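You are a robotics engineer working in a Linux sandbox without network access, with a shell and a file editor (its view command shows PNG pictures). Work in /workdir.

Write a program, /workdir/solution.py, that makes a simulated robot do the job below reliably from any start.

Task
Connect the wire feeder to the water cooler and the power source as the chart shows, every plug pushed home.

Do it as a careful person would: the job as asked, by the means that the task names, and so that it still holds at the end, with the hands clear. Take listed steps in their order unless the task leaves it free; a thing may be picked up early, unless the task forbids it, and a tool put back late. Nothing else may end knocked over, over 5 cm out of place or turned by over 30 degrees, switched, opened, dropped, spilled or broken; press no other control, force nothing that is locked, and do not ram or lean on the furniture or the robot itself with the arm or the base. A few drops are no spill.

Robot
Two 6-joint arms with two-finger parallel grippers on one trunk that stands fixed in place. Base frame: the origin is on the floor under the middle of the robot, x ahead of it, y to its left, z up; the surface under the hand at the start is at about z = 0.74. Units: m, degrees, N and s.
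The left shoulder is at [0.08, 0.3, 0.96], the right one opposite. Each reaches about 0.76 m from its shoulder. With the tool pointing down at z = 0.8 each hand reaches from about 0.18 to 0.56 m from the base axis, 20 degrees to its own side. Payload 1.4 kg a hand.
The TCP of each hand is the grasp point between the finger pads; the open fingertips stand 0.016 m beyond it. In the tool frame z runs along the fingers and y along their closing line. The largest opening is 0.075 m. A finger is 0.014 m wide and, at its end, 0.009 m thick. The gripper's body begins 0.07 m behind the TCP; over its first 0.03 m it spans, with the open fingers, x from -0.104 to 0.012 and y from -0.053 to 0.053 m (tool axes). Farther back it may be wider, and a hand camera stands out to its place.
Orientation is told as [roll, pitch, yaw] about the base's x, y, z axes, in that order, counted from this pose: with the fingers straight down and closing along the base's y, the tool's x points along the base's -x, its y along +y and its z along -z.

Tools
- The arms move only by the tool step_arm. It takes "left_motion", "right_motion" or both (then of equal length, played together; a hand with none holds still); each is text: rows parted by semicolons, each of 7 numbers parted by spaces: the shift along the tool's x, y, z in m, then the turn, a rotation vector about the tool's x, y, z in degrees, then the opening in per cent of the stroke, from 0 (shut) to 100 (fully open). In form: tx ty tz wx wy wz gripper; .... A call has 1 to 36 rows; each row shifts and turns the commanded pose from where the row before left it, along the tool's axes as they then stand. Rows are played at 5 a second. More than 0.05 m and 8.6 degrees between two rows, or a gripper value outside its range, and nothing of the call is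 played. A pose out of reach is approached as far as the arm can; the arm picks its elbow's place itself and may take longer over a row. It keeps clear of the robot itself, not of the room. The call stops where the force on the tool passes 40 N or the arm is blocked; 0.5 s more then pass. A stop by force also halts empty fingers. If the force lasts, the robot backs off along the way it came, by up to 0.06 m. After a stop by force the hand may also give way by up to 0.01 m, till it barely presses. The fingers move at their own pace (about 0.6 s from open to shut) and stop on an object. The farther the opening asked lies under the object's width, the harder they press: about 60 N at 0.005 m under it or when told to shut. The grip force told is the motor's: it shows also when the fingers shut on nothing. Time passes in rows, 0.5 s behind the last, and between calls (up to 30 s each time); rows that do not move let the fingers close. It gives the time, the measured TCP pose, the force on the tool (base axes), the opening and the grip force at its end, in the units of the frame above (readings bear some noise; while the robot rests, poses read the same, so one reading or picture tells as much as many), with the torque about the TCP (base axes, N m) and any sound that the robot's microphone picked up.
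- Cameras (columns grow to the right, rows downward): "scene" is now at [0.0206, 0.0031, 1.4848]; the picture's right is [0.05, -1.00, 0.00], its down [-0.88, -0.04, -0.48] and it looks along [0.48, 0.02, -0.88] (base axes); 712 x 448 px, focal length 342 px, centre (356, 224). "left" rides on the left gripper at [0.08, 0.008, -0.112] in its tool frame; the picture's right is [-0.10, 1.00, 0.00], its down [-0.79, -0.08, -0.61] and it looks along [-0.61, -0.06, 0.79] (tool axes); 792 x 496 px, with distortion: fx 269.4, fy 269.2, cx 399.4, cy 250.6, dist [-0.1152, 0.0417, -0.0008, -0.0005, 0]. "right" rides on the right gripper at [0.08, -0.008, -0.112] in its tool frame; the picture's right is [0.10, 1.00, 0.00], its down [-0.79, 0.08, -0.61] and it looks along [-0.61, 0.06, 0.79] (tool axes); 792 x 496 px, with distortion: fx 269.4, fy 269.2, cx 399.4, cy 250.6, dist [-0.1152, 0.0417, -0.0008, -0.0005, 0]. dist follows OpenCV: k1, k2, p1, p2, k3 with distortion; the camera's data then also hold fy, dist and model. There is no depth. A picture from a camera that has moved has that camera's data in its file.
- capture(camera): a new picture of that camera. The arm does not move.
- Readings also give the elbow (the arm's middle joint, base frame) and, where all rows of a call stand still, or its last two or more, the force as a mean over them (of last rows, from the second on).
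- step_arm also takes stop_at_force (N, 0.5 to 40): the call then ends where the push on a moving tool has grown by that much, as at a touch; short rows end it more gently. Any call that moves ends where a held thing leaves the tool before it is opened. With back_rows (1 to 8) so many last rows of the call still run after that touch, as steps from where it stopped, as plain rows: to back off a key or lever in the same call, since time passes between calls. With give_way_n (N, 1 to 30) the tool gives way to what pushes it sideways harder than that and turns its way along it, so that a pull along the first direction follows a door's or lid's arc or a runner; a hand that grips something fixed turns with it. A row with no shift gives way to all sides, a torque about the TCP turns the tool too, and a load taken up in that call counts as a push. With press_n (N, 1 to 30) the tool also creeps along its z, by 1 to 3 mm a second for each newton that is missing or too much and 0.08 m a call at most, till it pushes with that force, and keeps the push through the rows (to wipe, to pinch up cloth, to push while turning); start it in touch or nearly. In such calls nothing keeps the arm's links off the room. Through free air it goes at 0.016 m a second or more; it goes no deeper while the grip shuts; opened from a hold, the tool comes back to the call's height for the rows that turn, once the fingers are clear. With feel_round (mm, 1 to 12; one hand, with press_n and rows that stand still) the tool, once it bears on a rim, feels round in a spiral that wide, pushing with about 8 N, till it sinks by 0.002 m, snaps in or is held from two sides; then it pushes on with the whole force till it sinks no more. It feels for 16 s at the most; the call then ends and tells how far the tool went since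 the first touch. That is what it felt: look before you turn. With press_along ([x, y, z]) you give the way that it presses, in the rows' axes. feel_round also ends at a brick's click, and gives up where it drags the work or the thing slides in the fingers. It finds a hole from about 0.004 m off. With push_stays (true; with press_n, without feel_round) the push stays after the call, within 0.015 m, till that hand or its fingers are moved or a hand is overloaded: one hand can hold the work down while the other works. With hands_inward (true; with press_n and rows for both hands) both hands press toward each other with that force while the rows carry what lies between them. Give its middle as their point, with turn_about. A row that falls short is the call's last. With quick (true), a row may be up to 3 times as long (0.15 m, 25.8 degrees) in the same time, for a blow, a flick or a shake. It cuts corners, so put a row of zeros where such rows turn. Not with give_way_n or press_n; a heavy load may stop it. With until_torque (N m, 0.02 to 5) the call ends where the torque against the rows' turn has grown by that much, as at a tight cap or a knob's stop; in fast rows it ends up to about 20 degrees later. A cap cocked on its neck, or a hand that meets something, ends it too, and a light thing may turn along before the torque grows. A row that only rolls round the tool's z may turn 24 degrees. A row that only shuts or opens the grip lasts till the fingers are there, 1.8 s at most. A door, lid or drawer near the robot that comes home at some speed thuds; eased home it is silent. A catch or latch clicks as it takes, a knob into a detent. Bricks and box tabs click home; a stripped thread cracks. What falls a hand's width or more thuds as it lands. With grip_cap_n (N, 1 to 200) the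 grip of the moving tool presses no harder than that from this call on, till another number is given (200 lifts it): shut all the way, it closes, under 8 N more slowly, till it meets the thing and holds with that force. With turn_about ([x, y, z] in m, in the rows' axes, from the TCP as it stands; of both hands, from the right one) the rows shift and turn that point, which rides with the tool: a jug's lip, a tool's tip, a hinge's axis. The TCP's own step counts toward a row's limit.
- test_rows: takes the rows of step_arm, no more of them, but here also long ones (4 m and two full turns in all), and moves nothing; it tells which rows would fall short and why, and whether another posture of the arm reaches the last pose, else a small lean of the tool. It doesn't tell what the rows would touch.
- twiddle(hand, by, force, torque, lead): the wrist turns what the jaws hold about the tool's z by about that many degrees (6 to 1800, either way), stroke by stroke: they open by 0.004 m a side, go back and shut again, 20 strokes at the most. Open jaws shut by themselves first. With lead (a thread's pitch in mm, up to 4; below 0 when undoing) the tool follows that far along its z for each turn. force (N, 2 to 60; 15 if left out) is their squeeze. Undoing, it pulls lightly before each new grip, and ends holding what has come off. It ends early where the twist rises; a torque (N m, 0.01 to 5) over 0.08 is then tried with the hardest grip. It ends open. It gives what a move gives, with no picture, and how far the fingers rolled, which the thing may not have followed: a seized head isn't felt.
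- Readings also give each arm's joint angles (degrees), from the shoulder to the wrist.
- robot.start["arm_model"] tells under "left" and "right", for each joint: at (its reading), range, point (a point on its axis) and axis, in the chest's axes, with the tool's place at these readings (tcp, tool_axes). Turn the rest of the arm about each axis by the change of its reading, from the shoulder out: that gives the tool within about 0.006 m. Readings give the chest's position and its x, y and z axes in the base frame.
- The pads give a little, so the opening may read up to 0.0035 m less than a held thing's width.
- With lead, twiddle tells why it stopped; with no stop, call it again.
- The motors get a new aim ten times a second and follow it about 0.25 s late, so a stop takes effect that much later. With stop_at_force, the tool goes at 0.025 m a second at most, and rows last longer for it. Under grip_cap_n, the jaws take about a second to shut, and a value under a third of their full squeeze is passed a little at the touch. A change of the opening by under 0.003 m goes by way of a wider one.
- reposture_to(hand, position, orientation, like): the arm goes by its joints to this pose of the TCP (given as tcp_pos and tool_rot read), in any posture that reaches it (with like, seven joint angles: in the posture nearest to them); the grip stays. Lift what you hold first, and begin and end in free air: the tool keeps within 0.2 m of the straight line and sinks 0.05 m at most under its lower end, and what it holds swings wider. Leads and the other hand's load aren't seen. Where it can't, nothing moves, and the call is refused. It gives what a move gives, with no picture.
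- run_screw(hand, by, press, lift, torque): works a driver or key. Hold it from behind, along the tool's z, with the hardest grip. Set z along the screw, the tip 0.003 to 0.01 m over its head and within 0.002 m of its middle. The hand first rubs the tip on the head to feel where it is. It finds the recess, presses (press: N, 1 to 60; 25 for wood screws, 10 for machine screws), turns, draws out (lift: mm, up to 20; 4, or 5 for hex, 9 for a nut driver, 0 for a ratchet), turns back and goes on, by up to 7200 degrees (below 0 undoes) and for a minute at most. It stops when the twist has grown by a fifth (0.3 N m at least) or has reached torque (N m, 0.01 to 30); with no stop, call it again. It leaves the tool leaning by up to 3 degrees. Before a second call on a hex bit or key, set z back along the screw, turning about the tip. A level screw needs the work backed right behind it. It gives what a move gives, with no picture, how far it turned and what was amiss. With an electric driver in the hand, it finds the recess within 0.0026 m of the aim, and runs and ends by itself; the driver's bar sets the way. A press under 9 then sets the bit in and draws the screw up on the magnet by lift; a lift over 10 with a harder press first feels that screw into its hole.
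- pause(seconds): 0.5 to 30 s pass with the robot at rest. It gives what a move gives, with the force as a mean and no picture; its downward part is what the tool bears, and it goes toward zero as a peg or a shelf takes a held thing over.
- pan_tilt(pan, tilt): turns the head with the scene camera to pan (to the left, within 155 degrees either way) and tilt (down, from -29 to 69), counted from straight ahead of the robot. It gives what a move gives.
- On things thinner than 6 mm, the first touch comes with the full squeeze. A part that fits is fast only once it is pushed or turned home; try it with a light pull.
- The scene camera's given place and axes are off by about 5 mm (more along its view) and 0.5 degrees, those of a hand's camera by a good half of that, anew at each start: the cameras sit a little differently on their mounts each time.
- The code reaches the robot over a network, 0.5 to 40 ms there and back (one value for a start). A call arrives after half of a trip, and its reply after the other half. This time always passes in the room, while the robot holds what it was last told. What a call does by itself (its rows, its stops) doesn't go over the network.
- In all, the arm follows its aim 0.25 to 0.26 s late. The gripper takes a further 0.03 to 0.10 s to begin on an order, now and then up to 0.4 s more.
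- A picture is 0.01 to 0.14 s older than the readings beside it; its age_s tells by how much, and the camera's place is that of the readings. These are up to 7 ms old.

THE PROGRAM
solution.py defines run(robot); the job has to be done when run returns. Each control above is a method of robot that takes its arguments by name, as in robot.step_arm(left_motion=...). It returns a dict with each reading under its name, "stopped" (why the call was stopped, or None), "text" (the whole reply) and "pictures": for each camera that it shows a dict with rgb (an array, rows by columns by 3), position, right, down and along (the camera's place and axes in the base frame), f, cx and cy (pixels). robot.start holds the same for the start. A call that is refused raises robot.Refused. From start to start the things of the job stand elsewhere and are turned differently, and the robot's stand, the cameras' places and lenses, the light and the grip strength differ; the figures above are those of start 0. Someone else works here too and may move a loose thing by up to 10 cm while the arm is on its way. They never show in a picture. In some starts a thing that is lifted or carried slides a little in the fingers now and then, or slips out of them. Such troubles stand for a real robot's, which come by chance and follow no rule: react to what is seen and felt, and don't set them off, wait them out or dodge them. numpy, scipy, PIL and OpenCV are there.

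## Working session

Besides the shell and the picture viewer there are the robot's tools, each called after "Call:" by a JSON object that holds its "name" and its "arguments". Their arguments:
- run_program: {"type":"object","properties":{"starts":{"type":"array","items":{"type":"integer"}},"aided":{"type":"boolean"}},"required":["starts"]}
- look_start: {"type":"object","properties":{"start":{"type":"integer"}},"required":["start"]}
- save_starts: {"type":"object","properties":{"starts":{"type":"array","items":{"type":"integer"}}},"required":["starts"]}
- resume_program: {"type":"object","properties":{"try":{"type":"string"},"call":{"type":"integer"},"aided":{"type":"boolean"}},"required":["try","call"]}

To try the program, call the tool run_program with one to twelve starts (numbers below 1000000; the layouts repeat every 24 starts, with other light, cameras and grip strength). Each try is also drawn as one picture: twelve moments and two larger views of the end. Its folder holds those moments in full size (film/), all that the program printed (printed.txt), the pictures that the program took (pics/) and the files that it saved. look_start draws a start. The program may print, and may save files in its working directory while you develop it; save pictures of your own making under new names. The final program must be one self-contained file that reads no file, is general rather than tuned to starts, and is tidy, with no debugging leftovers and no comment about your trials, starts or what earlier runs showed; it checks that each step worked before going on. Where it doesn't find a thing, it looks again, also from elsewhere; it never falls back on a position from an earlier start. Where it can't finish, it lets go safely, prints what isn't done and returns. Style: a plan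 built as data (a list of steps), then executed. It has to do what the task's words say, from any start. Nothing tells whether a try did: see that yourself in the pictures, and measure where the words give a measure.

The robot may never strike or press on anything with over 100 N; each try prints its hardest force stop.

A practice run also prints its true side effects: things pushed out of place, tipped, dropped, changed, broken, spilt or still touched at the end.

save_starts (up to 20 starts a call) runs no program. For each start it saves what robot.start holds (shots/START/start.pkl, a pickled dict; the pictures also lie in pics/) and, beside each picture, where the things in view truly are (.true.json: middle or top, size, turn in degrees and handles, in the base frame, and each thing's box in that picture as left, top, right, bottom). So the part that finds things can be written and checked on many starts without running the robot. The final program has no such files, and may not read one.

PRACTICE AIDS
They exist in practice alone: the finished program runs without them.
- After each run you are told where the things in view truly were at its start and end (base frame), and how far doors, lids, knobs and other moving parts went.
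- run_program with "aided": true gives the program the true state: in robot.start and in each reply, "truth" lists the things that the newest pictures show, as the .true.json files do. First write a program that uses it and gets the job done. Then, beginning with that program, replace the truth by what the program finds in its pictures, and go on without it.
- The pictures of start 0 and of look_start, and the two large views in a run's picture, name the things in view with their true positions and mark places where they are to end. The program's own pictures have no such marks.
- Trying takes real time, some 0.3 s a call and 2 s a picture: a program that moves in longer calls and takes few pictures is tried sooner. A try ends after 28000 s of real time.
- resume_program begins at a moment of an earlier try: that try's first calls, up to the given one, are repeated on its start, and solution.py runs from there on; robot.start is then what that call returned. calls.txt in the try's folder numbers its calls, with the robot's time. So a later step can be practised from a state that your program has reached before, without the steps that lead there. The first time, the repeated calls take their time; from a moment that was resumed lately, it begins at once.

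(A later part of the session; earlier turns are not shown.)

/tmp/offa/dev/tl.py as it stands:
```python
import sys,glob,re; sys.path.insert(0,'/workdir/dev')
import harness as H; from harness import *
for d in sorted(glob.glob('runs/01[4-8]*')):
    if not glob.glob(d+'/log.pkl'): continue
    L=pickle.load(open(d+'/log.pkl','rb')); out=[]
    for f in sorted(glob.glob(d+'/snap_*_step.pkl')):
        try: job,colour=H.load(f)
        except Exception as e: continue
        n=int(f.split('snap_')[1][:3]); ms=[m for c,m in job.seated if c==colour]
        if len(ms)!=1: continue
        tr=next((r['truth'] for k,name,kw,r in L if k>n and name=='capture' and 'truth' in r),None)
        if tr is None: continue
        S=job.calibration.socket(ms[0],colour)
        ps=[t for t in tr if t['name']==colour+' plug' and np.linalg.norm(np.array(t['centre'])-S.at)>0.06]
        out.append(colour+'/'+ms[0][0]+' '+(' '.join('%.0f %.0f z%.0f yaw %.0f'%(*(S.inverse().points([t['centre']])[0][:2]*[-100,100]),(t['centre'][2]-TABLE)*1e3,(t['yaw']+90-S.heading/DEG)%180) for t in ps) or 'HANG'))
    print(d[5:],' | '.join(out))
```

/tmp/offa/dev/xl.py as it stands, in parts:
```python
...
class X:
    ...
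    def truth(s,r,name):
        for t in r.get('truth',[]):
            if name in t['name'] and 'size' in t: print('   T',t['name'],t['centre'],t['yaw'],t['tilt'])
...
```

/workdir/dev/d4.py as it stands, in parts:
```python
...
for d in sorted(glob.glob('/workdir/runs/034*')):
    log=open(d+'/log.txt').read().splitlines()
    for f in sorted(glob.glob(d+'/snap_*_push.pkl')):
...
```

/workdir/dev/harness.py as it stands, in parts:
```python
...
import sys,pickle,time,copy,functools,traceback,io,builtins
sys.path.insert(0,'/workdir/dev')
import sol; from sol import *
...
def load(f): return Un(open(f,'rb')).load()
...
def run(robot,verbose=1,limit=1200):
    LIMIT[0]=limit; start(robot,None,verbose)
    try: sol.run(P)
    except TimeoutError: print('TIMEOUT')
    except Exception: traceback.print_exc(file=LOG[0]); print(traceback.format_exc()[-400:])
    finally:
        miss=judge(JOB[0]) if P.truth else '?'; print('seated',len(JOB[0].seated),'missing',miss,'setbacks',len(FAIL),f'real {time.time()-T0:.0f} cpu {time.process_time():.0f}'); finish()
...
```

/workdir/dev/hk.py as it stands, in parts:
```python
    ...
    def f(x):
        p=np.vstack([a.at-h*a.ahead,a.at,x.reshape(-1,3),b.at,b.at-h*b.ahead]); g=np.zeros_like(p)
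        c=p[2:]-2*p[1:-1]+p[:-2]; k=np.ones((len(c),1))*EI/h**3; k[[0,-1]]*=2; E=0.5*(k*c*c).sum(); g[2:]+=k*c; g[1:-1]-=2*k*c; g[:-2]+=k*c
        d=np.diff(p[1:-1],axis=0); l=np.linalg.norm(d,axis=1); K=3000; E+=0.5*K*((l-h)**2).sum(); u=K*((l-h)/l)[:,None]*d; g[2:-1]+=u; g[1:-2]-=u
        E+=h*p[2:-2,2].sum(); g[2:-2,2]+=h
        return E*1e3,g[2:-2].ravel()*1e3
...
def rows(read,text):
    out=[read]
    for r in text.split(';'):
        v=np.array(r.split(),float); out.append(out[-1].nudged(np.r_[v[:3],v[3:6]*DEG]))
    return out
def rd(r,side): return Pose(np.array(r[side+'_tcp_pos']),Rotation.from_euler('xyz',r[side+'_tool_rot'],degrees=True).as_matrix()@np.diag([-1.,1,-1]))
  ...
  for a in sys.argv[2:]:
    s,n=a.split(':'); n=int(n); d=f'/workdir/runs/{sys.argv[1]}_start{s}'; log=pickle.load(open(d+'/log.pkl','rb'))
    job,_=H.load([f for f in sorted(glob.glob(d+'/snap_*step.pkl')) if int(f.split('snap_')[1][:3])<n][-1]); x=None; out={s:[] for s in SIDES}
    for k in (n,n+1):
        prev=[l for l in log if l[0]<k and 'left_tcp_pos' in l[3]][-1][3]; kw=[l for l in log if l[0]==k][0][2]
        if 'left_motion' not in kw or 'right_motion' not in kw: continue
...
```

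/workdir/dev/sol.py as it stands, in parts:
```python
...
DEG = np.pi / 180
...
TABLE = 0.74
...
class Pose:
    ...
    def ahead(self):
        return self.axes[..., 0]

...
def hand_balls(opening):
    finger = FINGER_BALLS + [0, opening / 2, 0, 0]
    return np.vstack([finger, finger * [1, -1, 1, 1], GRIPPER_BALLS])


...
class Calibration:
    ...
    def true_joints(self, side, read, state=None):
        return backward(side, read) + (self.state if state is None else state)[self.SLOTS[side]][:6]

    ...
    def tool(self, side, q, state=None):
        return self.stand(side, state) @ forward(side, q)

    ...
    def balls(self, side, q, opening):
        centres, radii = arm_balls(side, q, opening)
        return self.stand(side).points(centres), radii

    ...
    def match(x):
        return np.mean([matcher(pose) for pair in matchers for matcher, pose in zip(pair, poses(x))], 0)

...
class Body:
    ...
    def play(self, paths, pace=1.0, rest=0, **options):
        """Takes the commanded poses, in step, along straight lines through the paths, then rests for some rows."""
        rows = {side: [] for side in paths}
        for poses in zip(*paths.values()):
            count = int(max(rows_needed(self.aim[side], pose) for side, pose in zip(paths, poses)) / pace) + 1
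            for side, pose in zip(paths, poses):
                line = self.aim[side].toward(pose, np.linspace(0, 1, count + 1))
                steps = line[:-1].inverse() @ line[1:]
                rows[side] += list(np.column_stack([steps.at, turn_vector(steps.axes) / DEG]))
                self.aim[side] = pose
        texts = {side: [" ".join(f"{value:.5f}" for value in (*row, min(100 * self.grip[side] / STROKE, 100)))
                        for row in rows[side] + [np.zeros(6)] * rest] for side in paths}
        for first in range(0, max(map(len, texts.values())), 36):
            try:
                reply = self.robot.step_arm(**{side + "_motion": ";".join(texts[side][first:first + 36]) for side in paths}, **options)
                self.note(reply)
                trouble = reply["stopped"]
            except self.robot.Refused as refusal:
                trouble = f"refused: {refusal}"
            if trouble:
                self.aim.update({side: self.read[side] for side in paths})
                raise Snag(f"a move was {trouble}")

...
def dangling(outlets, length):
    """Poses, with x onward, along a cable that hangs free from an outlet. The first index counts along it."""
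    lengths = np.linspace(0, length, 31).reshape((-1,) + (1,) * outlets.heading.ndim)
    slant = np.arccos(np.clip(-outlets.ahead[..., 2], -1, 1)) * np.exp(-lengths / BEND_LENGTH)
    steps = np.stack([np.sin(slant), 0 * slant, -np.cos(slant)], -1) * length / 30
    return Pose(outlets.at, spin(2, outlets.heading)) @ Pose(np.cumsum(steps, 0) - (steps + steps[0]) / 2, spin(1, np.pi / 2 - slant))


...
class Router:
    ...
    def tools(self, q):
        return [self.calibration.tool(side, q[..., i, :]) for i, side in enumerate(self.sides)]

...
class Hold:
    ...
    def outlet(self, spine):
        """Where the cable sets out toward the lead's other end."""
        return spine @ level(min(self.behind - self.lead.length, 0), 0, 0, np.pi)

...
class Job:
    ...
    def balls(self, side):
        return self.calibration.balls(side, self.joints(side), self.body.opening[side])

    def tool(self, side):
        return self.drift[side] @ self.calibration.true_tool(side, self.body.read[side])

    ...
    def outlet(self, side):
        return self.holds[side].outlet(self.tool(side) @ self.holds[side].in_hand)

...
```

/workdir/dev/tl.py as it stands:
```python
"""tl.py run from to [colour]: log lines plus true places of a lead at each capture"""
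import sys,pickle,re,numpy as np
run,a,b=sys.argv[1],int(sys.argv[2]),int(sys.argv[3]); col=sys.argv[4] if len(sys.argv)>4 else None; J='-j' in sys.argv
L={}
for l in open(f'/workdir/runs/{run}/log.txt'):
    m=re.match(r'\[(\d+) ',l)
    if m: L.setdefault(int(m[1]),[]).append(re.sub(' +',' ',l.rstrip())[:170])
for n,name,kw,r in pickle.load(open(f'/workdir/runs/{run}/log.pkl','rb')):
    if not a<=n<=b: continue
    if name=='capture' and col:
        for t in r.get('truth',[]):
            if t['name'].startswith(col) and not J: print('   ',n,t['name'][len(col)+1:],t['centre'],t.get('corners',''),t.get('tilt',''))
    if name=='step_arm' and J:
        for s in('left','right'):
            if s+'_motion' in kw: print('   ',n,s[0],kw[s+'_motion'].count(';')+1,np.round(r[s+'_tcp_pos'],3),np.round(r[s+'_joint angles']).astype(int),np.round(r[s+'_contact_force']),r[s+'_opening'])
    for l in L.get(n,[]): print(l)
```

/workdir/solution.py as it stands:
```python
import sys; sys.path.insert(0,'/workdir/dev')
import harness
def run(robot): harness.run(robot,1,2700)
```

```bash
cd /workdir/dev; cat > hz.py <<'E'
"""hz.py run...: for every one-hand carry, least gap between the dangling cable and the own arm, and wrist joints"""
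import sys,glob,pickle,re; sys.path.insert(0,'/workdir/dev')
import harness as H; from sol import *
from hk import rows,rd
for d in sorted(sum([glob.glob(f'/workdir/runs/{a}') for a in sys.argv[1:] if a[0]!='-'],[])):
    log=pickle.load(open(d+'/log.pkl','rb')); txt=open(d+'/log.txt').read().splitlines(); snaps=sorted(glob.glob(d+'/snap_*step.pkl'))
    for i,l in enumerate(txt):
        m=re.match(r'\[(\d+) \d+s\] hoist (.)',l)
        if not m: continue
        n=int(m[1]); side='left' if m[2]=='L' else 'right'
        fs=[f for f in snaps if int(f.split('snap_')[1][:3])==n]
        if not fs: continue
        job,_=H.load(fs[0]); hold=job.holds[side]; Q=[]; k=n+1
        while k<=len(log) and log[k-1][1]=='step_arm' and side+'_motion' in log[k-1][2]:
            prev=[x for x in log if x[0]<k and 'left_tcp_pos' in x[3]][-1][3]
            Q+=[job.calibration.true_joints(side,t) for t in rows(rd(prev,side),log[k-1][2][side+'_motion'])]; k+=1
        if not Q: continue
        Q=np.array(Q); tools=job.calibration.tool(side,Q); out=hold.outlet(tools@hold.in_hand); cab=np.swapaxes(dangling(out,hold.hanging_length).at,0,1)
        c,r=job.calibration.balls(side,Q,0.02); nh=len(hand_balls(0.02))
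        g=np.linalg.norm(cab[:,:,None]-c[:,None],axis=-1)-r; up=out.at[:,2]>TABLE+0.2
        gh=g[:,3:,:nh].min((1,2)); ga=g[:,:,nh:].min((1,2))
        nxt=' '.join(t for t in txt[i:i+7] if '!!' in t)[:60]
        q=np.rint(Q/DEG).astype(int)
        print(d[-11:],n,side[0],hold.colour[:3],'rdy' if hold.ready else 'flp' if hold.flip else 'fwd',f'hand {gh[up].min()*1e3:.0f} arm {ga[up].min()*1e3:.0f} maxup {np.arcsin(out.ahead[:,2].max())/DEG:.0f}','q6',q[0,5],q[:,5].min(),q[:,5].max(),q[-1,5],'q5',q[:,4].min(),q[:,4].max(),'q4',q[:,3].min(),'rows',len(Q),nxt)
E
python3 hz.py '035*' '034*' | cut -c1-170
```

```text
034_start54 16 l bla fwd hand 91 arm 163 maxup -1 q6 92 1 97 1 q5 86 132 q4 18 rows 47 
034_start54 138 r gre fwd hand 69 arm 168 maxup -0 q6 -86 -86 -4 -4 q5 63 136 q4 15 rows 53 
034_start54 207 l gre rdy hand 26 arm 151 maxup -20 q6 7 -61 8 8 q5 47 142 q4 -36 rows 58 
034_start54 284 r gre fwd hand 76 arm 167 maxup -0 q6 -89 -89 -1 -1 q5 66 135 q4 18 rows 52 
034_start54 428 l gre rdy hand 15 arm 133 maxup -0 q6 13 -89 13 0 q5 43 135 q4 -42 rows 73 
034_start54 476 r gre rdy hand 28 arm 132 maxup 0 q6 3 -2 89 -2 q5 35 87 q4 -20 rows 64 
034_start54 571 l blu flp hand 9 arm 130 maxup 0 q6 -97 -97 -83 -89 q5 74 128 q4 -68 rows 46 
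034_start54 675 l red fwd hand 70 arm 182 maxup 0 q6 44 19 44 19 q5 41 91 q4 17 rows 58 
034_start55 16 r bla fwd hand 91 arm 173 maxup -0 q6 -83 -83 -8 -8 q5 72 116 q4 21 rows 47 
034_start55 68 l bla rdy hand 17 arm 133 maxup -2 q6 33 -88 33 30 q5 68 135 q4 -34 rows 80 
034_start55 226 l gre fwd hand 64 arm 163 maxup 3 q6 112 2 112 2 q5 57 99 q4 31 rows 45 [227 375s] !! Setback: a move was stopped in row 1 (left han
034_start55 236 r gre fwd hand 67 arm 180 maxup -2 q6 -62 -62 -20 -23 q5 93 134 q4 36 rows 56 
034_start55 345 l gre fwd hand 74 arm 154 maxup 0 q6 112 1 112 1 q5 77 116 q4 11 rows 58 
034_start55 375 r gre rdy hand 33 arm 131 maxup -0 q6 -4 -4 89 -2 q5 36 56 q4 -11 rows 62 
034_start55 399 r gre rdy hand 33 arm 132 maxup 0 q6 -1 -90 -1 -6 q5 41 101 q4 8 rows 50 
034_start55 519 l blu fwd hand 68 arm 171 maxup 3 q6 66 -9 69 -9 q5 59 92 q4 14 rows 60 
034_start55 546 r blu rdy hand 29 arm 141 maxup -0 q6 -7 -7 89 10 q5 39 123 q4 -32 rows 68 
034_start55 630 l red fwd hand 68 arm 169 maxup -0 q6 54 -6 78 -6 q5 53 136 q4 -7 rows 58 
034_start56 16 l bla fwd hand 91 arm 170 maxup -0 q6 82 8 84 8 q5 88 121 q4 26 rows 43 
034_start56 140 l gre flp hand 33 arm 147 maxup 17 q6 -50 -83 -50 -83 q5 78 100 q4 -51 rows 39 
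034_start56 184 l gre rdy hand 30 arm 140 maxup -0 q6 70 -89 70 2 q5 115 151 q4 -1 rows 71 
034_start56 258 r gre fwd hand 75 arm 170 maxup -0 q6 -77 -77 5 5 q5 42 122 q4 7 rows 54 
034_start56 292 l gre rdy hand 26 arm 132 maxup -0 q6 4 -89 5 5 q5 97 143 q4 -20 rows 66 
034_start56 393 l blu fwd hand 69 arm 171 maxup 0 q6 75 -16 75 -16 q5 74 124 q4 13 rows 48 
034_start56 496 l red fwd hand 70 arm 177 maxup 0 q6 59 13 59 13 q5 51 101 q4 26 rows 54 
034_start57 16 l bla flp hand 46 arm 144 maxup 7 q6 -44 -105 -44 -100 q5 44 105 q4 -51 rows 47 
034_start57 190 l bla rdy hand 22 arm 134 maxup -0 q6 2 -89 9 9 q5 115 140 q4 -19 rows 66 
034_start57 197 l bla rdy hand 31 arm 131 maxup 0 q6 6 -10 91 -10 q5 98 141 q4 11 rows 50 
034_start57 279 l gre flp hand 38 arm 148 maxup 11 q6 -50 -97 -50 -96 q5 45 92 q4 -24 rows 39 
034_start57 378 r gre fwd hand 76 arm 176 maxup -1 q6 -65 -65 6 6 q5 66 135 q4 15 rows 75 
034_start57 517 l blu flp hand 33 arm 147 maxup 11 q6 -105 -106 -81 -100 q5 46 90 q4 -71 rows 54 
034_start57 620 l red fwd hand 70 arm 176 maxup 0 q6 57 -6 57 -6 q5 34 141 q4 7 rows 54 
034_start58 16 r bla fwd hand 91 arm 186 maxup -1 q6 -52 -52 -43 -43 q5 89 135 q4 -28 rows 49 
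034_start58 129 l gre flp hand 36 arm 148 maxup 8 q6 -48 -91 -48 -84 q5 48 102 q4 -57 rows 36 
034_start58 229 l gre fwd hand 76 arm 157 maxup -0 q6 111 7 111 7 q5 90 129 q4 15 rows 43 
034_start58 362 l blu flp hand 37 arm 156 maxup 41 q6 -77 -86 3 3 q5 57 91 q4 -68 rows 47 [363 622s] !! Setback: a move was stopped in row 7 (left han
034_start58 372 l blu flp hand 30 arm 141 maxup 1 q6 -80 -100 -80 -91 q5 41 108 q4 -71 rows 52 
034_start59 16 l bla flp hand 46 arm 144 maxup 8 q6 -38 -103 -38 -94 q5 42 107 q4 -60 rows 47 
034_start59 138 l gre flp hand 13 arm 143 maxup 6 q6 -52 -89 -52 -89 q5 114 125 q4 -12 rows 24 
034_start59 200 l gre fwd hand 70 arm 171 maxup -0 q6 75 -9 75 -9 q5 84 111 q4 11 rows 49 
034_start59 231 l gre fwd hand 42 arm 159 maxup 0 q6 95 -15 95 -15 q5 89 145 q4 -6 rows 36 
034_start59 257 l gre fwd hand 42 arm 172 maxup -75 q6 -15 -15 6 6 q5 58 129 q4 -6 rows 16 
034_start59 286 l gre fwd hand 42 arm 172 maxup -75 q6 6 6 8 8 q5 58 128 q4 -6 rows 16 
034_start59 355 r gre fwd hand 75 arm 170 maxup -0 q6 -62 -73 -7 -7 q5 89 137 q4 -14 rows 62 
034_start59 478 l blu fwd hand 51 arm 168 maxup -0 q6 68 6 68 6 q5 72 105 q4 20 rows 51 
034_start59 518 r blu rdy hand 29 arm 138 maxup 0 q6 12 -91 89 -16 q5 42 122 q4 -31 rows 108 [520 1071s] !! Setback: there is no clear way
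034_start59 520 r blu rdy hand 30 arm 138 maxup 0 q6 2 -91 2 -16 q5 49 78 q4 0 rows 46 
034_start59 597 l red fwd hand 70 arm 178 maxup -0 q6 67 -1 67 3 q5 43 129 q4 18 rows 56 
034_start59 647 r red rdy hand 30 arm 138 maxup 0 q6 1 -91 89 4 q5 55 122 q4 -24 rows 112 [649 1341s] !! Setback: there is no clear way
034_start59 649 r red rdy hand 30 arm 138 maxup 0 q6 2 -91 4 4 q5 55 77 q4 0 rows 52 
035_start61 26 r bla fwd hand 91 arm 163 maxup 0 q6 -108 -108 -3 -3 q5 64 131 q4 17 rows 51 
035_start61 133 l gre fwd hand 68 arm 161 maxup 5 q6 102 -2 102 -2 q5 53 129 q4 13 rows 50 
035_start61 233 l gre fwd hand 74 arm 158 maxup 6 q6 111 5 111 5 q5 46 90 q4 1 rows 56 
035_start61 356 l blu fwd hand 67 arm 163 maxup 6 q6 68 9 90 9 q5 41 90 q4 -26 rows 58 
035_start61 451 l red fwd hand 70 arm 179 maxup -0 q6 56 13 56 13 q5 49 91 q4 8 rows 58 
035_start62 17 r bla fwd hand 90 arm 173 maxup 0 q6 -92 -92 -9 -9 q5 90 139 q4 21 rows 57 
035_start62 57 l bla rdy hand 19 arm 135 maxup -0 q6 -3 -89 -2 -2 q5 57 134 q4 -29 rows 68 
035_start62 144 r gre fwd hand 70 arm 144 maxup -0 q6 -67 -69 -17 -17 q5 88 166 q4 -2 rows 65 
035_start62 187 l gre rdy hand 29 arm 140 maxup -0 q6 10 -89 10 10 q5 53 136 q4 -32 rows 72 
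035_start62 262 l gre flp hand 35 arm 142 maxup 13 q6 -51 -97 -51 -97 q5 47 94 q4 -66 rows 54 
035_start62 404 l blu fwd hand 65 arm 180 maxup -1 q6 66 21 66 21 q5 44 100 q4 24 rows 44 
035_start62 505 l red fwd hand 70 arm 160 maxup -0 q6 46 23 54 23 q5 24 91 q4 7 rows 69 
035_start63 17 l bla flp hand 46 arm 144 maxup 8 q6 -38 -102 -38 -90 q5 40 104 q4 -60 rows 47 
035_start63 159 l gre flp hand 38 arm 148 maxup 8 q6 -53 -97 -53 -95 q5 44 99 q4 -22 rows 36 
035_start63 183 r gre rdy hand 25 arm 140 maxup -0 q6 -91 -91 89 5 q5 21 125 q4 -55 rows 85 
035_start63 260 l gre flp hand 38 arm 144 maxup 1 q6 -49 -106 -46 -97 q5 44 142 q4 -65 rows 54 
035_start63 389 l blu flp hand 36 arm 147 maxup 7 q6 -95 -98 -89 -89 q5 46 91 q4 -59 rows 55 
035_start63 489 l red fwd hand 69 arm 153 maxup 0 q6 107 -2 107 -2 q5 70 118 q4 11 rows 43 [490 861s] !! Setback: a move was stopped in row 4 (left han
035_start63 499 l red flp hand 52 arm 157 maxup 0 q6 -76 -93 -66 -89 q5 41 77 q4 -66 rows 50 
035_start64 17 l bla fwd hand 91 arm 166 maxup -0 q6 93 31 93 31 q5 68 107 q4 6 rows 43 
035_start64 216 l gre flp hand 61 arm 165 maxup 4 q6 -60 -60 91 91 q5 29 54 q4 21 rows 32 
035_start64 337 r gre fwd hand 76 arm 178 maxup -1 q6 -58 -58 8 8 q5 55 120 q4 4 rows 62 
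035_start64 386 l gre rdy hand 24 arm 135 maxup 0 q6 -18 -89 -17 -17 q5 60 134 q4 -27 rows 60 
035_start64 558 l blu fwd hand 61 arm 166 maxup -0 q6 86 9 86 9 q5 51 91 q4 -13 rows 43 
035_start64 578 r blu rdy hand 25 arm 140 maxup 5 q6 -94 -94 89 7 q5 42 122 q4 -36 rows 97 
035_start64 658 r red flp hand 33 arm 147 maxup 8 q6 49 49 90 79 q5 57 101 q4 -59 rows 52 
035_start65 17 l bla flp hand 48 arm 144 maxup 8 q6 -50 -100 -50 -98 q5 50 97 q4 -13 rows 36 [20 60s] !! Setback: the plug does not hang where it should
035_start65 21 l bla flp hand 45 arm 144 maxup -20 q6 -99 -99 -98 -98 q5 50 65 q4 -37 rows 8 [24 76s] !! Setback: the plug does not hang where it should
035_start65 25 l bla flp hand 45 arm 144 maxup -0 q6 -97 -99 -80 -80 q5 64 120 q4 -37 rows 20 
035_start65 111 l bla rdy hand 31 arm 133 maxup -0 q6 13 -89 13 13 q5 107 126 q4 -1 rows 64 
035_start65 195 l gre flp hand 40 arm 148 maxup 12 q6 -48 -89 -48 -89 q5 60 100 q4 8 rows 28 
035_start65 247 r gre rdy hand 30 arm 139 maxup 0 q6 -22 -22 89 -4 q5 46 107 q4 -17 rows 68 
035_start65 329 l gre flp hand 38 arm 145 maxup 4 q6 -51 -98 -51 -87 q5 51 96 q4 -53 rows 46 
035_start65 445 l blu flp hand 27 arm 144 maxup 9 q6 -111 -111 -69 -92 q5 57 90 q4 -64 rows 55 
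035_start65 543 l red fwd hand 70 arm 172 maxup -0 q6 52 4 52 15 q5 43 103 q4 37 rows 52 
035_start82 36 l bla flp hand 46 arm 144 maxup 3 q6 -45 -108 -45 -96 q5 42 106 q4 -63 rows 45 
035_start82 151 l gre flp hand 37 arm 147 maxup 5 q6 -48 -100 -48 -90 q5 40 105 q4 -68 rows 45 
035_start82 249 l gre fwd hand 66 arm 151 maxup 3 q6 114 -3 114 -3 q5 83 123 q4 10 rows 52 
035_start82 274 r gre rdy hand 26 arm 132 maxup -0 q6 -5 -5 89 -5 q5 38 83 q4 -19 rows 66 
035_start82 367 l blu flp hand 10 arm 121 maxup 1 q6 -65 -103 -65 -93 q5 54 121 q4 -61 rows 36 
035_start82 463 l red flp hand -19 arm 10 maxup 81 q6 -102 -102 94 3 q5 41 140 q4 -70 rows 189 [467 866s] !! Setback: a move was stopped in row 17 (left ha
035_start82 467 l red flp hand 16 arm 99 maxup 81 q6 -35 -86 3 3 q5 51 99 q4 -65 rows 51 [468 871s] !! Setback: a move was stopped in row 7 (left han
035_start82 468 l red flp hand 18 arm 108 maxup 81 q6 -36 -86 3 3 q5 51 99 q4 -63 rows 35 [469 876s] !! Setback: a move was stopped in row 7 (left han
```

```bash
cd /workdir/dev; python3 tl.py 035_start61 9 20 -j; python3 sm.py '035_start6[2345]' -c | cut -c1-1500
```

```text
    9 r 11 [ 0.372 -0.303  1.206] [  0 -16   0  79  62  90   0] [-1.  0. -2.] 0.0752
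[9 24s] arms ['left', 'right'] mounted {'right', 'left'}
[10 24s] == black real 53
[11 24s] hold L 26/+28@91 s34 l0 r0 m12 match 0.86 T(-1 1.6 0.0) tilt 90
    12 l 14 [0.291 0.312 0.824] [-14   6   0 136  37  90  68] [-0. -0.  2.] 0.0391
[13 38s] aimed [-0. 1.3] 0.8
    14 l 3 [0.292 0.315 0.796] [-14  12   0 138  31  89  68] [ 0. -1.  0.] 0.0391
    15 l 9 [0.291 0.322 0.756] [-16  21   0 140  20  89  66] [-3.  0. 10.] 0.039
    16 l 2 [0.292 0.322 0.757] [-16  21   0 140  20  89  66] [-0. -1.  1.] 0.0343
[16 44s] | stopped in row 1 (left hand): the force on the tool passed its limit at 40 N (the readings are from after the stop); the
[16 44s] !! Setback: a move was stopped in row 1 (left hand): the force on the tool passed its limit at 40 N (the readings are from after the stop); the commanded pose is
    17 l 2 [0.285 0.321 0.758] [-16  20   0 140  22  89  66] [-4.  3. 10.] 0.0489
    18 l 3 [0.296 0.311 0.82 ] [-13   7   0 137  35  89  69] [ 2.  0. -1.] 0.0492
    19 l 14 [0.375 0.297 1.208] [  1 -15   0  77  62  91   1] [-2. -1. -1.] 0.0492
[20 49s] hold R 25/-26@-88 s34 l0 r0 m12 match 0.80 T(2 1.6 0.0) tilt 90
##### 035_start62
black 25s: [11] R 16/-27@-87 s34 m12 0.78 hoist >R 19/+2@-121 h71 dip-75 r-150 takeL19...[-0,1,1] (m0.82) letgo >R 14/-23@-61 h43 dip-20 r45 L 14/+16@44 h42 r-45 >L 10/-14@-1 h68 dip-60 r-30 R 17/-21@-91 h22 dip45 takeR40........ !!56 the hanging plug is out of reach; hoist >L 31/-22@-151 h61 r90 >L 10/-14@-1 h68 dip-60 r-30 takeR59..[-2,-1,3] (m0.62) >L 14/+16@44 h42 r-45 R 15/-21@-46 h42 r45 >L 9/-6@-0 h6 R 22/-48@-101 h7 ^6.2/6 pushLf77 ok x4 >R 9/-30@2 h6 r40 ^4.3/7 pushRp114 roll50 ok x1 SHORT
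green 269s: [138] R 7/-45@-93 s28 m13 0.77 hoist >R 20/-55@-106 h59 dip-40 r75 >R 17/+5@-91 h67 dip-75 takeL146..[-1,1,2] (m0.86) letgo >R 15/-21@-61 h42 dip-20 r45 L 16/+15@44 h42 r-45 >L 10/-14@-1 h63 dip-50 r-30 R 20/-19@-121 h21 dip45 r-30 takeR165.......... !!186 the plug keeps swinging; hoist >L 30/-21@-151 h58 r90 >L 10/-14@-1 h63 dip-50 r-30 takeR189..[-1,-1,1] (m0.91) >L 16/+15@44 h42 r-45 R 16/-19@-31 h42 r45 >L 8/+4@0 h6 R 18/-32@-61 h7 ^1.7/2 pushLf209 ok x1 >R 8/-26@2 h6 ^-0.6/1 pushRp233 ok x1
grey 490s: [256] L 20/+15@87 s28 flip m13 0.78 hoist >L 4/+20@44 h54 r-120 >L 2/-10@14 h62 dip-20 r-105 takeR264..[2,-1,1] (m0.85) letgo >L 16/+18@89 h42 r-60 R 15/-20@-31 h42 r30 >R 9/+13@14 h65 dip-60 r15 L 18/+17@119 h21 dip45 takeL282......[1,0,0] (m0.76) >R 15/-20@-31 h42 r30 L 15/+15@44 h42 r-45 >L 8/-2@-0 h12 R 18/-40@-81 h7 ^9.7/17 !!308 the plug has slid in the fingers; letgo >R 15/-20@-31 h42 r30 L 15/+15@44 h42 r-45 >R 9/+13@14 h65 dip-60 r15 L 13/+12@44 h21 dip75 r-45 takeL312....[1,0,1] (m0.72) >R 15/-20@-31 h42 r30 L 15/+15@44 h42 r-45 >L 8/-2@-0 h12 R 18/-40@-81 h7 ^1.5/4 pushLf336 ok x1 >R 8/-32@2 h12 ^0.6/3 pushRp361 ok x1
red 723s: [384] L 16/+35@91 s28 m13 0.77 down >L 18/+43@89 h7
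blue 750s: [398] L 4/+29@87 s28 l-20 r-15 m6 0.64 hoist >L 14/+20@74 h59 dip-40 r-90 >L 17/-7@89 h66 dip-60 r-135 takeR406..[-0,-1,1] (m0.88) letgo >L 14/+17@59 h42 dip-20 r-60 R 16/-19@-31 h42 r30 >R 9/+8@-1 h63 dip-50 r30 L 16/+16@89 h23 dip30 takeL425......[-1,1,2] (m0.85) >R 16/-19@-31 h42 r45 L 16/+15@44 h42 r-45 >R 8/+7@0 h6 L 19/+46@99 h7 ^-0.6/1 pushRf451 ok x1 >L 8/+26@-1 h6 ^0.1/0 pushLc479 ok x1
red 921s: [499] L 18/+44@90 s28 m13 0.80 hoist >L 22/+49@119 h59 dip-40 r-75 >L 15/-11@59 h67 dip-75 r-150 takeR508...[-1,-1,1] (m0.85) letgo >L 14/+17@59 h42 dip-20 r-45 R 16/-19@-31 h42 r45 >R 9/+8@-1 h63 dip-50 r30 L 18/+14@104 h21 dip45 r15 takeL529.........[-1,-1,1] (m0.81) >R 16/-19@-31 h42 r45 L 15/+15@44 h42 r-45 >R 8/+2@-0 h12 L 19/+40@99 h7 ^-0.9/0 pushRf563 ok x1 >L 8/+26@-1 h6 ^-2.4/-2 pushLc589 ok x1
##### 035_start63
black 24s: [11] L 25/+14@93 s34 flip m12 0.85 hoist >L 7/+5@31 h68 dip-40 r-135 takeR19.....[-1,-1,3] (m0.86) letgo >L 23/+27@61 h43 dip-20 r-45 R 23/-12@-44 h42 r45 >R 10/+11@-29 h68 dip-60 r45 L 16/+19@106 h20 dip60 r-15 takeL44.....[-2,0,-0] (m0.77) >R 23/-12@-44 h42 r45 L 23/+25@46 h42 r-45 >L 9/-6@0 h6 r-10 R 21/-46@-81 h7 ^9.9/12 !!68 the plug has slid in the fingers; letgo >R 23/-12@-44 h42 r45 L 24/+25@46 h42 r-45 >R 9/+11@-29 h68 dip-60 r45 L 14/+16@76 h22 dip75 takeL72.....[-1,1,1] (m0.78) >R 23/-12@-44 h42 r45 L 23/+25@46 h42 r-45 >L 9/-6@-0 h6 r-10 R 19/-46@-71 h7 ^0.9/4 pushLf98 roll-10 ok x1 >R 10/-30@4 h6 r40 ^0.8/2 pushRp125 roll45 ok x1
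green 268s: [153] L 9/+12@91 s28 flip r15 m9 0.83 hoist >L 5/-1@16 h61 dip-20 r-105 takeR160....[-3,-2,2] (m0.89) letgo >L 25/+26@91 h42 r-60 R 24/-11@-44 h42 r45 >R 8/+16@-14 h64 dip-60 r30 L 17/+17@-179 h19 dip60 !!181  row 1 (left hand): the held thing left the tool; !!181 !! The green lead has slipped, and the left hand; hoist >R 24/+27@136 h58 r-90 >R 8/+16@-14 h64 dip-60 r30 takeL186..[-0,-1,-1] (m0.81) >R 24/-11@-44 h42 r45 L 25/+23@31 h42 r-45 >L 8/+4@0 h6 R 20/-34@-91 h7 ^-3.0/-1 pushLf206 ok x1 >R 9/-26@3 h6 ^-5.9/-3 pushRp230 ok x1
grey 457s: [254] L 20/+21@98 s28 flip m13 0.84 hoist >L 19/+25@91 h54 r-75 >L 9/+1@31 h65 dip-40 r-135 takeR262.....[1,-0,0] (m0.80) letgo >L 25/+27@91 h42 r-60 R 23/-11@-44 h42 r45 >R 9/+14@1 h65 dip-60 r15 L 19/+16@151 h20 dip60 r-15 takeL287......[-1,-1,-0] (m0.79) >R 23/-11@-44 h42 r45 L 24/+24@31 h42 r-30 >L 8/-2@-0 h12 R 19/-40@-81 h7 ^1.5/-1 pushLf315 ok x1 >R 8/-32@3 h12 ^-2.7/-3 pushRp343 roll-5 ok x2
red 655s: [372] L 3/+21@79 s28 r-30 m2 0.79 high5 down >L 19/+45@89 h7 !!380  row 1 (left hand): the held thing left the tool; !!380 !! The red lead has slipped, and the left hand g;
blue 674s: [383] L 15/+48@99 s28 flip m13 0.72 hoist >L 9/+17@46 h56 dip-20 r-120 >L 3/-0@16 h58 r-90 takeR392..[-3,-2,1] (m0.87) letgo >L 25/+26@91 h42 r-60 R 24/-11@-44 h42 r45 >R 8/+16@-14 h64 dip-60 r30 L 17/+19@151 h19 dip60 r-30 takeL410..[-1,-0,-1] (m0.85) >R 24/-11@-44 h42 r45 L 25/+24@31 h42 r-30 >R 8/+7@-0 h6 L 20/+44@79 h7 ^1.6/-1 pushRf430 ok x1 >L 6/+26@-1 h6 ^1.5/-1 pushLc458 ok x1
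red 843s: [483] L 4/+21@80 s28 l20 r-30 m1 0.80 high5 hoist >L 15/+45@76 h53 r-60 THUD !!490  row 4 (left hand): the held thing left the tool; !!490 !! The red lead has slipped, and the left hand g; [493] L 7/+22@87 s28 flip l20 r15 m9 0.76 hoist >L 19/+44@91 h53 r-120 >L 11/+10@61 h58 r-90 takeR501..[0,-2,1] (m0.84) letgo >L 25/+26@91 h42 dip-20 r-60 R 24/-11@-44 h42 r45 >R 8/+16@-14 h64 dip-60 r30 L 18/+20@151 h21 dip45 r-30 takeL520.....[-1,-0,-0] (m0.82) >R 24/-11@-44 h42 r45 L 25/+24@31 h42 r-30 >R 8/+2@0 h12 L 18/+38@69 h7 ^-2.9/-3 pushRf545 ok x1 >L 6/+26@-1 h6 ^2.3/-0 pushLc572 ok x1
##### 035_start64
black 25s: [11] L 25/+30@81 s34 m12 0.82 hoist >L 15/+6@73 h70 dip-60 r-135 takeR19....[0,-2,3] (m0.82) letgo >L 21/+28@58 h43 dip-20 r-45 R 23/-11@-47 h42 r45 >R 13/+11@-2 h68 dip-60 r15 L 17/+19@73 h22 dip45 r-15 takeL42..... >R 16/+7@-6 h66 dip-60 r18...[3,1,1] (m0.80) >R 23/-11@-47 h42 r45 L 22/+25@43 h42 r-45 >L 9/-6@-1 h6 r-15 R 21/-46@-81 h7 ^0.9/-0 pushLf74 roll-15 ok x1 >R 9/-27@-4 h6 r40 ^12.7/9 !!99 the plug has slid in the fingers; unplug >R 19/-46@-71 h7 POP x0 letgo >R 23/-11@-47 h42 r45 L 22/+25@43 h42 r-45 >L 11/-2@-2 h68 dip-60 r-30 R 16/-3@-62 h22 dip75 takeR116.........[0,-2,2] (m0.80) >L 22/+25@43 h42 r-45 R 23/-11@-47 h42 r45 >L 9/-6@0 h6 r-10 R 19/-46@-71 h7 ^-2.7/-1 pushLf150 roll-10 ok x1 >R 9/-27@-3 h6 r40 ^2.2/2 pushRp179 roll45 ok x3
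green 346s: [210] L 11/+15@92 s28 flip l40 m11 0.83 hoist >L 31/+9@148 h61 dip-20 r90 takeR217...[-0,-2,1] (m0.85) letgo >L 24/+27@103 h42 dip-20 r-60 R 24/-10@-47 h42 r45 >R 10/+19@13 h64 dip-60 r15 L 20/+23@133 h23 dip30 r15 takeL238....[-1,0,1] (m0.76) >R 24/-10@-47 h42 r45 L 23/+24@43 h42 r-45 >L 8/+4@0 h6 R 21/-34@-91 h7 ^2.6/-1 pushLf261 ok x1 >R 7/-24@-4 h6 ^-0.1/-0 pushRp288 ok x1
red 522s: [313] L 17/+47@87 s36 flip m12 0.73 hoist >L 7/+13@43 h58 r-75 down >L 8/+20@73 h45 dip-40 r-45 >L 11/+32@88 h42 dip-20 r-45 >L 13/+41@88 h35 dip-20 r-30 >L 16/+48@89 h7
grey 574s: [331] R 19/-37@-91 s28 m13 0.63 hoist >R 20/-50@-122 h60 dip-40 r90 >R 16/+16@-152 h68 dip-75 takeL339.....[-0,0,1] (m0.76) letgo >R 23/-12@-62 h43 dip-20 r45 L 23/+25@43 h42 r-45 >L 12/-3@-17 h65 dip-60 R 16/-8@-77 h21 dip45 r15 takeR364.......... !!385 the plug keeps swinging; hoist >L 29/-12@-137 h59 r90 >L 12/-3@-17 h65 dip-60 takeR388...[1,-0,1] (m0.77) >L 23/+25@43 h42 r-45 R 24/-10@-47 h42 r45 >L 8/-2@-0 h12 R 21/-38@-71 h7 ^1.3/0 pushLf410 ok x1 >R 8/-30@-4 h12 ^4.8/9 !!433 the plug has slid in the fingers; unplug >R 21/-38@-71 h7 POP x0 letgo >R 24/-10@-47 h42 r45 L 23/+25@43 h42 r-45 >L 9/-5@-2 h65 dip-60 r-30 R 16/-6@-107 h21 dip75 takeR449.....[1,-0,0] (m0.77) >L 23/+25@43 h42 r-45 R 24/-10@-47 h42 r45 >L 8/-2@-0 h12 R 21/-40@-81 h7 ^-0.6/-0 pushLf474 ok x1 >R 7/-30@-4 h12 ^-0.3/-1 pushRp503 roll-5 ok x2
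red 907s: [529] L 19/+29@89 s28 m13 0.72 !!535 !! The red lead has slipped, and the left hand g; [538] L 19/+24@90 s80 flip m10 0.72 down >L 16/+48@89 h7
blue 953s: [552] L 1/+32@82 s36 r-30 m1 0.54 high5 hoist >L 21/+4@118 h66 dip-75 takeR560..[1,-1,1] (m0.85) letgo >L 23/+26@58 h42 dip-20 r-45 R 24/-10@-47 h42 r45 !!576  row 16 (left hand): the held thing left the too; !!576 !! The blue lead has slipped, and the left hand ; hoist >R 23/+28@133 h58 r-90 >R 8/+16@-17 h64 dip-60 r30 takeL581..[-0,1,1] (m0.82) >R 24/-10@-47 h42 r45 L 23/+24@43 h42 r-45 >R 8/+7@-0 h6 L 20/+44@79 h7 ^0.4/1 pushRf601 ok x1 >L 6/+26@-2 h6 ^2.1/1 pushLc629 ok x1
red 1135s: [652] R 16/+3@-90 s28 flip m13 0.68 hoist >R 9/-12@-62 h53 r120 >R 13/-2@-77 h58 r75 takeL660...[-1,2,2] (m0.81) letgo >R 25/-12@-92 h42 r60 L 23/+24@43 h42 r-45 >L 12/+1@-2 h63 dip-50 r-15 R 22/-2@-122 h19 dip60 r45 takeR680...[0,-1,2] (m0.83) >L 23/+24@43 h42 r-45 R 24/-10@-47 h42 r45 >R 8/+2@-0 h12 L 18/+38@69 h7 ^-0.7/1 pushRf702 ok x3 >L 6/+26@-2 h6 ^-2.0/-2 pushLc733 ok x1
##### 035_start65
black 24s: [11] L 27/+19@94 s34 flip m12 0.82 hoist >L 6/+6@33 h65 dip-20 r-105 takeR18.. !!20 the plug does not hang where it should; hoist >L 8/+9@48 h65 dip-20 r-120 takeR22.. !!" hoist >L 13/+16@78 h61 r-75 takeR26..[0,-3,2] (m0.62) letgo >L 19/+22@63 h43 dip-20 r-45 R 18/-17@-42 h42 r45 >R 13/+4@3 h67 dip-50 r30 L 20/+9@78 h20 dip60 r-15 takeL45..[2,3,2] (m0.81) >R 18/-17@-42 h42 r45 L 19/+19@48 h42 r-45 >L 9/-6@0 h6 R 20/-47@-87 h7 ^1.2/1 pushLf64 ok x1 >R 3/-27@-11 h6 r45 ^10.9/8 !!91 the plug has slid in the fingers; unplug >R 18/-47@-77 h7 POP x0 letgo >R 18/-17@-42 h42 r45 L 19/+19@48 h42 r-45 >L 11/-3@3 h67 dip-50 r-30 R 18/-5@-57 h22 dip75 takeR108.. !!110 the plug does not hang where it should; hoist >L 23/-19@-102 h61 r90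 >L 11/-3@3 h67 dip-50 r-30 takeR113..[0,-1,2] (m0.60) >L 19/+19@48 h42 r-45 R 18/-17@-42 h42 r45 >L 9/-6@0 h6 R 20/-47@-87 h7 ^4.3/5 pushLf133 ok x1 >R 3/-27@-12 h6 r35 ^1.7/3 pushRp163 roll45 ok x1
green 354s: [189] L 11/+16@100 s28 flip r15 m9 0.81 hoist >L 5/+3@33 h58 r-90 takeR196.... >L 4/+9@33 h54 r-89...[-2,-6,5] (m0.88) letgo >L 21/+20@93 h42 r-60 R 19/-16@-27 h42 r45 >R 13/+7@3 h62 dip-40 r30 L 26/+9@153 h19 dip60 r-15 takeL225.......... !!246 the plug keeps swinging; hoist >R 31/+20@138 h58 r-90 >R 13/+12@18 h63 dip-50 r15 takeL249..[-0,0,1] (m0.89) >R 19/-16@-27 h42 r45 L 21/+18@48 h42 r-45 >L 8/+4@0 h6 R 19/-33@-77 h7 ^-3.0/-1 pushLf268 ok x1 >R 2/-23@-12 h6 r10 ^-1.6/1 pushRp295 roll5 ok x3
grey 597s: [323] L 21/+15@93 s28 flip m13 0.79 hoist >L 12/+23@63 h54 r-60 >L 7/+5@33 h62 dip-20 r-120 takeR331....[2,0,1] (m0.85) letgo >L 21/+21@93 h42 r-60 R 18/-17@-27 h42 r30 >R 12/+10@3 h64 dip-50 r30 L 24/+12@153 h20 dip60 r-15 takeL352....[1,-0,0] (m0.84) >R 18/-17@-27 h42 r30 L 20/+18@48 h42 r-45 >L 8/-2@0 h12 R 18/-41@-87 h7 ^-5.4/-1 pushLf374 ok x1 >R 3/-30@-12 h12 ^-3.0/0 pushRp402 roll-5 ok x1
red 770s: [425] L 12/+41@86 s28 m13 0.74 down >L 21/+41@93 h7
blue 798s: [439] L 4/+46@87 s44 flip m12 0.58 hoist >L 10/+21@48 h53 r-120 >L 8/+1@33 h61 dip-20 r-120 takeR448...[1,-3,3] (m0.87) letgo >L 21/+19@93 h42 r-60 R 19/-16@-27 h42 r30 >R 13/+7@3 h62 dip-40 r30 L 25/+9@153 h21 dip60 r-15 takeL469..[-0,1,2] (m0.85) >R 19/-16@-27 h42 r30 L 21/+18@48 h42 r-45 >R 8/+7@0 h6 L 23/+43@83 h7 ^1.2/1 pushRf488 ok x1 >L 10/+24@6 h6 ^-7.3/-2 pushLc513 ok x1
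red 964s: [537] L 21/+41@86 s28 m13 0.72 hoist >L 20/+39@63 h62 dip-75 r-60 >L 17/-3@63 h67 dip-75 r-105 takeR545..[-0,-1,2] (m0.90) letgo >L 20/+20@63 h42 dip-20 r-45 R 19/-16@-27 h42 r45 >R 13/+7@3 h62 dip-40 r30 L 20/+13@78 h21 dip45 r-15 takeL564....[-0,-0,1] (m0.86) >R 19/-16@-27 h42 r45 L 21/+18@48 h42 r-45 >R 8/+2@-0 h12 L 24/+37@83 h7 ^-0.5/0 pushRf586 ok x2 >L 10/+23@6 h6 ^0.9/-0 pushLc612 ok x1
```

```bash
cd /workdir/dev; cat > l0.py <<'E'
import sys; sys.path.insert(0,'/workdir/dev')
from e1 import *
for n in range(24):
    T={}
    for cam in('scene','left','right'):
        for t in truth(n,cam): T[(t['name'],tuple(np.round(t.get('centre',[0]),3)))]=t
    P=[(k[0][:3],k[1][:2],t.get('turn')) for k,t in T.items() if 'plug' in k[0] and k[1][0]<0.235]
    print(n,[(a,tuple(map(float,b)),c) for a,b,c in P],sum('plug' in k[0] for k in T))
E
python3 l0.py; python3 sm.py '033_start48' -c | cut -c1-900; grep -n "black" ../runs/033_start48/*.txt | head -5 | cut -c1-400; ls ../runs/033_start48/pics | head -12
```

```text
0 [('bla', (0.179, 0.275), None), ('bla', (0.174, -0.247), None)] 10
1 [('bla', (0.229, -0.261), None)] 10
2 [] 10
3 [('bla', (0.232, 0.121), None)] 10
4 [] 10
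5 [] 10
6 [] 10
7 [] 10
8 [] 10
9 [] 10
10 [] 10
11 [] 10
12 [('blu', (0.063, 0.555), None), ('red', (0.155, 0.442), None), ('gre', (0.21, 0.295), None)] 9
13 [] 10
14 [('gre', (0.217, -0.327), None)] 10
15 [] 10
16 [] 10
17 [('bla', (0.227, 0.184), None)] 10
18 [] 10
19 [('bla', (0.23, -0.164), None)] 10
20 [('bla', (0.232, 0.19), None)] 10
21 [] 10
22 [('gre', (0.164, -0.328), None), ('bla', (0.142, 0.317), None)] 10
23 [] 10
##### 033_start48
black 25s: [16] NOHOLD !!16 the black lead is not in view and in reach; [23] NOHOLD !!"
green 75s: [24] R 19/-41@-92 s28 m13 0.74 hoist >R 25/+2@-91 h67 dip-75 r135 takeL32...[0,0,1] (m0.85) letgo >R 20/-23@-61 h43 dip-40 r45 L 20/+13@44 h42 r-45 >L 13/-17@-1 h63 dip-50 r-30 R 22/-23@-106 h21 dip45 r-15 takeR53........... >L 9/-17@-19 h63 dip-50 r-31......[-1,-1,1] (m0.82) >L 20/+13@44 h42 r-45 R 21/-21@-46 h42 r45 >L 8/+4@0 h6 R 18/-32@-61 h7 ^4.4 pushLf98 ok x2 >R 12/-23@-17 h6 ^2.0 pushRp127 ok x1
grey 284s: [148] R 26/-43@-92 s28 m13 0.73 hoist >R 21/-35@-76 h62 dip-60 r75 >R 25/+5@-121 h68 dip-75 takeL156.....[-0,0,1] (m0.85) letgo >R 21/-24@-91 h43 dip-20 r60 L 20/+13@44 h42 r-45 >L 18/-20@-31 h65 dip-60 R 23/-23@-91 h21 dip45 takeR181...[0,-1,0] (m0.81) >L 20/+13@44 h42 r-45 R 20/-22@-46 h42 r45 >L 8/-2@0 h12 R 24/-38@-81 h7 ^3.2 pushLf201 ok x1 >R 14/-29@-17 h12 ^-0.4 pushRp231 roll-5 !!275 the plug did not find the socket; x9 unplug >R 24/-38@-81 h7 POP x0 letgo >R 21/-22@-46 h42 r45 L 20/+14@44 h42 r-45 >L 17/-18@-16 h65 dip-60 r-15 R 22/-19@-76 h21 dip75 takeR293......[1,-2,2] (m0.79) >L 20/+13@44 h42 r-45 R 21/-22@-46 h42 r45 >L 8/-2@0 h12 R 24/-38@-81 h7 ^-0.6 pushLf320 ok x2 >R 14/-29@-17 h12 ^-3.6 pushRp351 roll-5 !!" x9 unplug >R 25/+26@89 h7 POP x0 letgo >R 21/-22@-46 h42 r45 L 20/+13@44 h42 r-45 !!401 there is no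 clear way; letgo >R 21/-22@-46 h42 r45 L 20/+13@44 h4
red 729s: [406] L 14/+40@84 s28 m13 0.73 down >L 24/+43@89 h7
blue 755s: [420] L 11/+35@89 s28 l-20 m12 0.53 hoist >L 21/+15@89 h61 dip-60 r-105 >L 24/-11@119 h66 dip-60 r150 takeR428..[-0,-2,2] (m0.85) letgo >L 19/+15@59 h42 dip-20 r-60 R 21/-21@-46 h42 r45 >R 17/-16@-31 h60 dip-20 r45 L 23/-3@59 h23 dip30 takeL447..... >R 17/-19@-32 h56 dip-20 r45... !!463 the hanging plug is out of reach; hoist >R 18/+7@14 h63 dip-50 r15 takeL465..[1,0,1] (m0.84) >R 21/-21@-46 h42 r45 L 20/+13@44 h42 r-45 >R 8/+7@0 h6 L 27/+42@99 h7 ^0.4 pushRf484 roll5 ok x1 >L 13/+26@-2 h6 ^1.2 pushLc512 ok x1
red 957s: [533] L 25/+43@96 s28 m13 0.74 hoist >L 27/+53@119 h56 dip-20 r-75 >L 24/-15@149 h67 dip-75 r150 takeR542..[-1,-1,1] (m0.83) letgo >L 19/+15@59 h42 dip-20 r-45 R 21/-21@-46 h42 r45 >R 18/+7@14 h63 dip-50 r15 L 23/+11@74 h21 dip45 r-15 takeL561.....[-0,-0,1] (m0.82) >R 21/-21@-46 h42 r45 L 20/+13@44 h42 r-45 >R 8/+2@0 h12 L 25/+38@99 h7 ^-0.4 pushRf587 ok x1 >L 13/+25@-2 h6 ^2.0 pushLc616 ok x1
black 1130s: [641] NOHOLD !!641 the black lead is not in view and in reach; [645] L 31/+23@88 s34 r30 m-8 0.32 blind SHORT high6 !!651  row 3 (left hand): the held thing left the tool; !!651 !! The black lead has slipped, and the left hand; [660] R 33/-26@-90 s34 r-30 m-18 0.25 blind SHORT high8 !!665 the fingers did not close on it alone; [675] NOHOLD !!675 the black lead is not in view and in reach;
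grey 1255s: [676] R 4/-4@-40 s28 l40 r30 m-11 0.61 blind high7 hoist >R 12/-19@-31 h57 dip-20 r60 >R 25/+2@-91 h68 dip-75 r150 takeL684........ >R 23/+12@-91 h66 dip-75 r149.......[3,-13,6] (m0.03) !!721 the plug does not hang still; hoist >R 26/+8@179 h68 dip-75 r-90 takeL724.. !!726 the plug does not hang where it should; hoist >R 20/-12@-31 h68 dip-75 r120 takeL728.. !!" hoist >R 28/+0@164 h68 dip-75 r-90 takeL732........ >R 39/+2@173 h60 dip-76 r-88............[20,-3,16] (m-0.00) !!767 the plug does not hang still;
../runs/033_start48/log.txt:2:[9 25s] == black real 39
../runs/033_start48/log.txt:4:[16 49s] !! Setback: the black lead is not in view and in reach
../runs/033_start48/log.txt:6:[23 75s] !! Setback: the black lead is not in view and in reach
../runs/033_start48/log.txt:268:[634 1130s] == black real 2487
../runs/033_start48/log.txt:270:[641 1154s] !! Setback: the black lead is not in view and in reach
000_left.json
000_left.png
000_right.json
000_right.png
000_scene.json
000_scene.png
004_scene.json
004_scene.png
006_left.json
006_left.png
010_right.json
010_right.png
```

```bash
cd /workdir/dev; python3 - <<'E'
import cv2,numpy as np,glob
d='/workdir/runs/033_start48/pics/'
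fs=sorted(glob.glob(d+'0[01]*png')); print([f[-13:] for f in fs])
pick=[fs[3],fs[6],fs[7],fs[8]]
ims=[cv2.resize(cv2.imread(f),(792,496)) for f in pick]
cv2.imwrite('g.png',np.vstack([np.hstack(ims[:2]),np.hstack(ims[2:])]))
E
grep -n "^\[2[3-7][0-9]" ../runs/033_start48/log.txt | cut -c1-700 | head -8
```

```text
['/000_left.png', '000_right.png', '000_scene.png', '004_scene.png', '/006_left.png', '010_right.png', '013_scene.png', '016_right.png']
95:[231 427s] push Rp roll -5 held [-0.4  0.  -0.8] T(2 0.8 3.5) tilt 96
96:[275 494s] !! Setback: the plug did not find the socket
97:[275 494s]    tips  rim 0.4 [0.5 0.2 0.3:(3.2 0.6 1.8 7N)(4.0 0.2 1.7 13N) =-0.3] [0.6 -0.3 -2.9:(3.2 -0.2 -2.3 5N)(4.5 -0.8 -3.4 9N) =0.2] [0.4 -0.8 3.4:(2.8 -1.4 3.9 5N) =0.3] [1.6 -1.9 0.4:(3.3 -1.8 -0.1 8N)(4.4 -1.9 -0.2 14N) =0.1] [1.1 3.3 -0.5:(2.9 2.9 -0.5 7N) =0.4] [0.2 2.5 3.9:(2.9 2.7 4.4 7N) =0.4] [0.3 -2.5 -1.4:(3.3 -1.9 -0.1 8N)(4.4 -2.1 -0.0 11N) =0.1] [1.5 2.8 -3.1:(3.1 2.6 -3.1 10N)(4.0 1.6 -2.9 10N) =-0.3] [0.5 0.3 -4.8:(3.7 0.1 -3.1 8N)(4.7 -0.5 -3.2 12N) =0.4]
98:[276 495s] unplug
99:[276 495s] carry R 24/-38@-81 h7Traceback (most recent call last):
  File "<stdin>", line 4, in <module>
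IndexError: list index out of range
```

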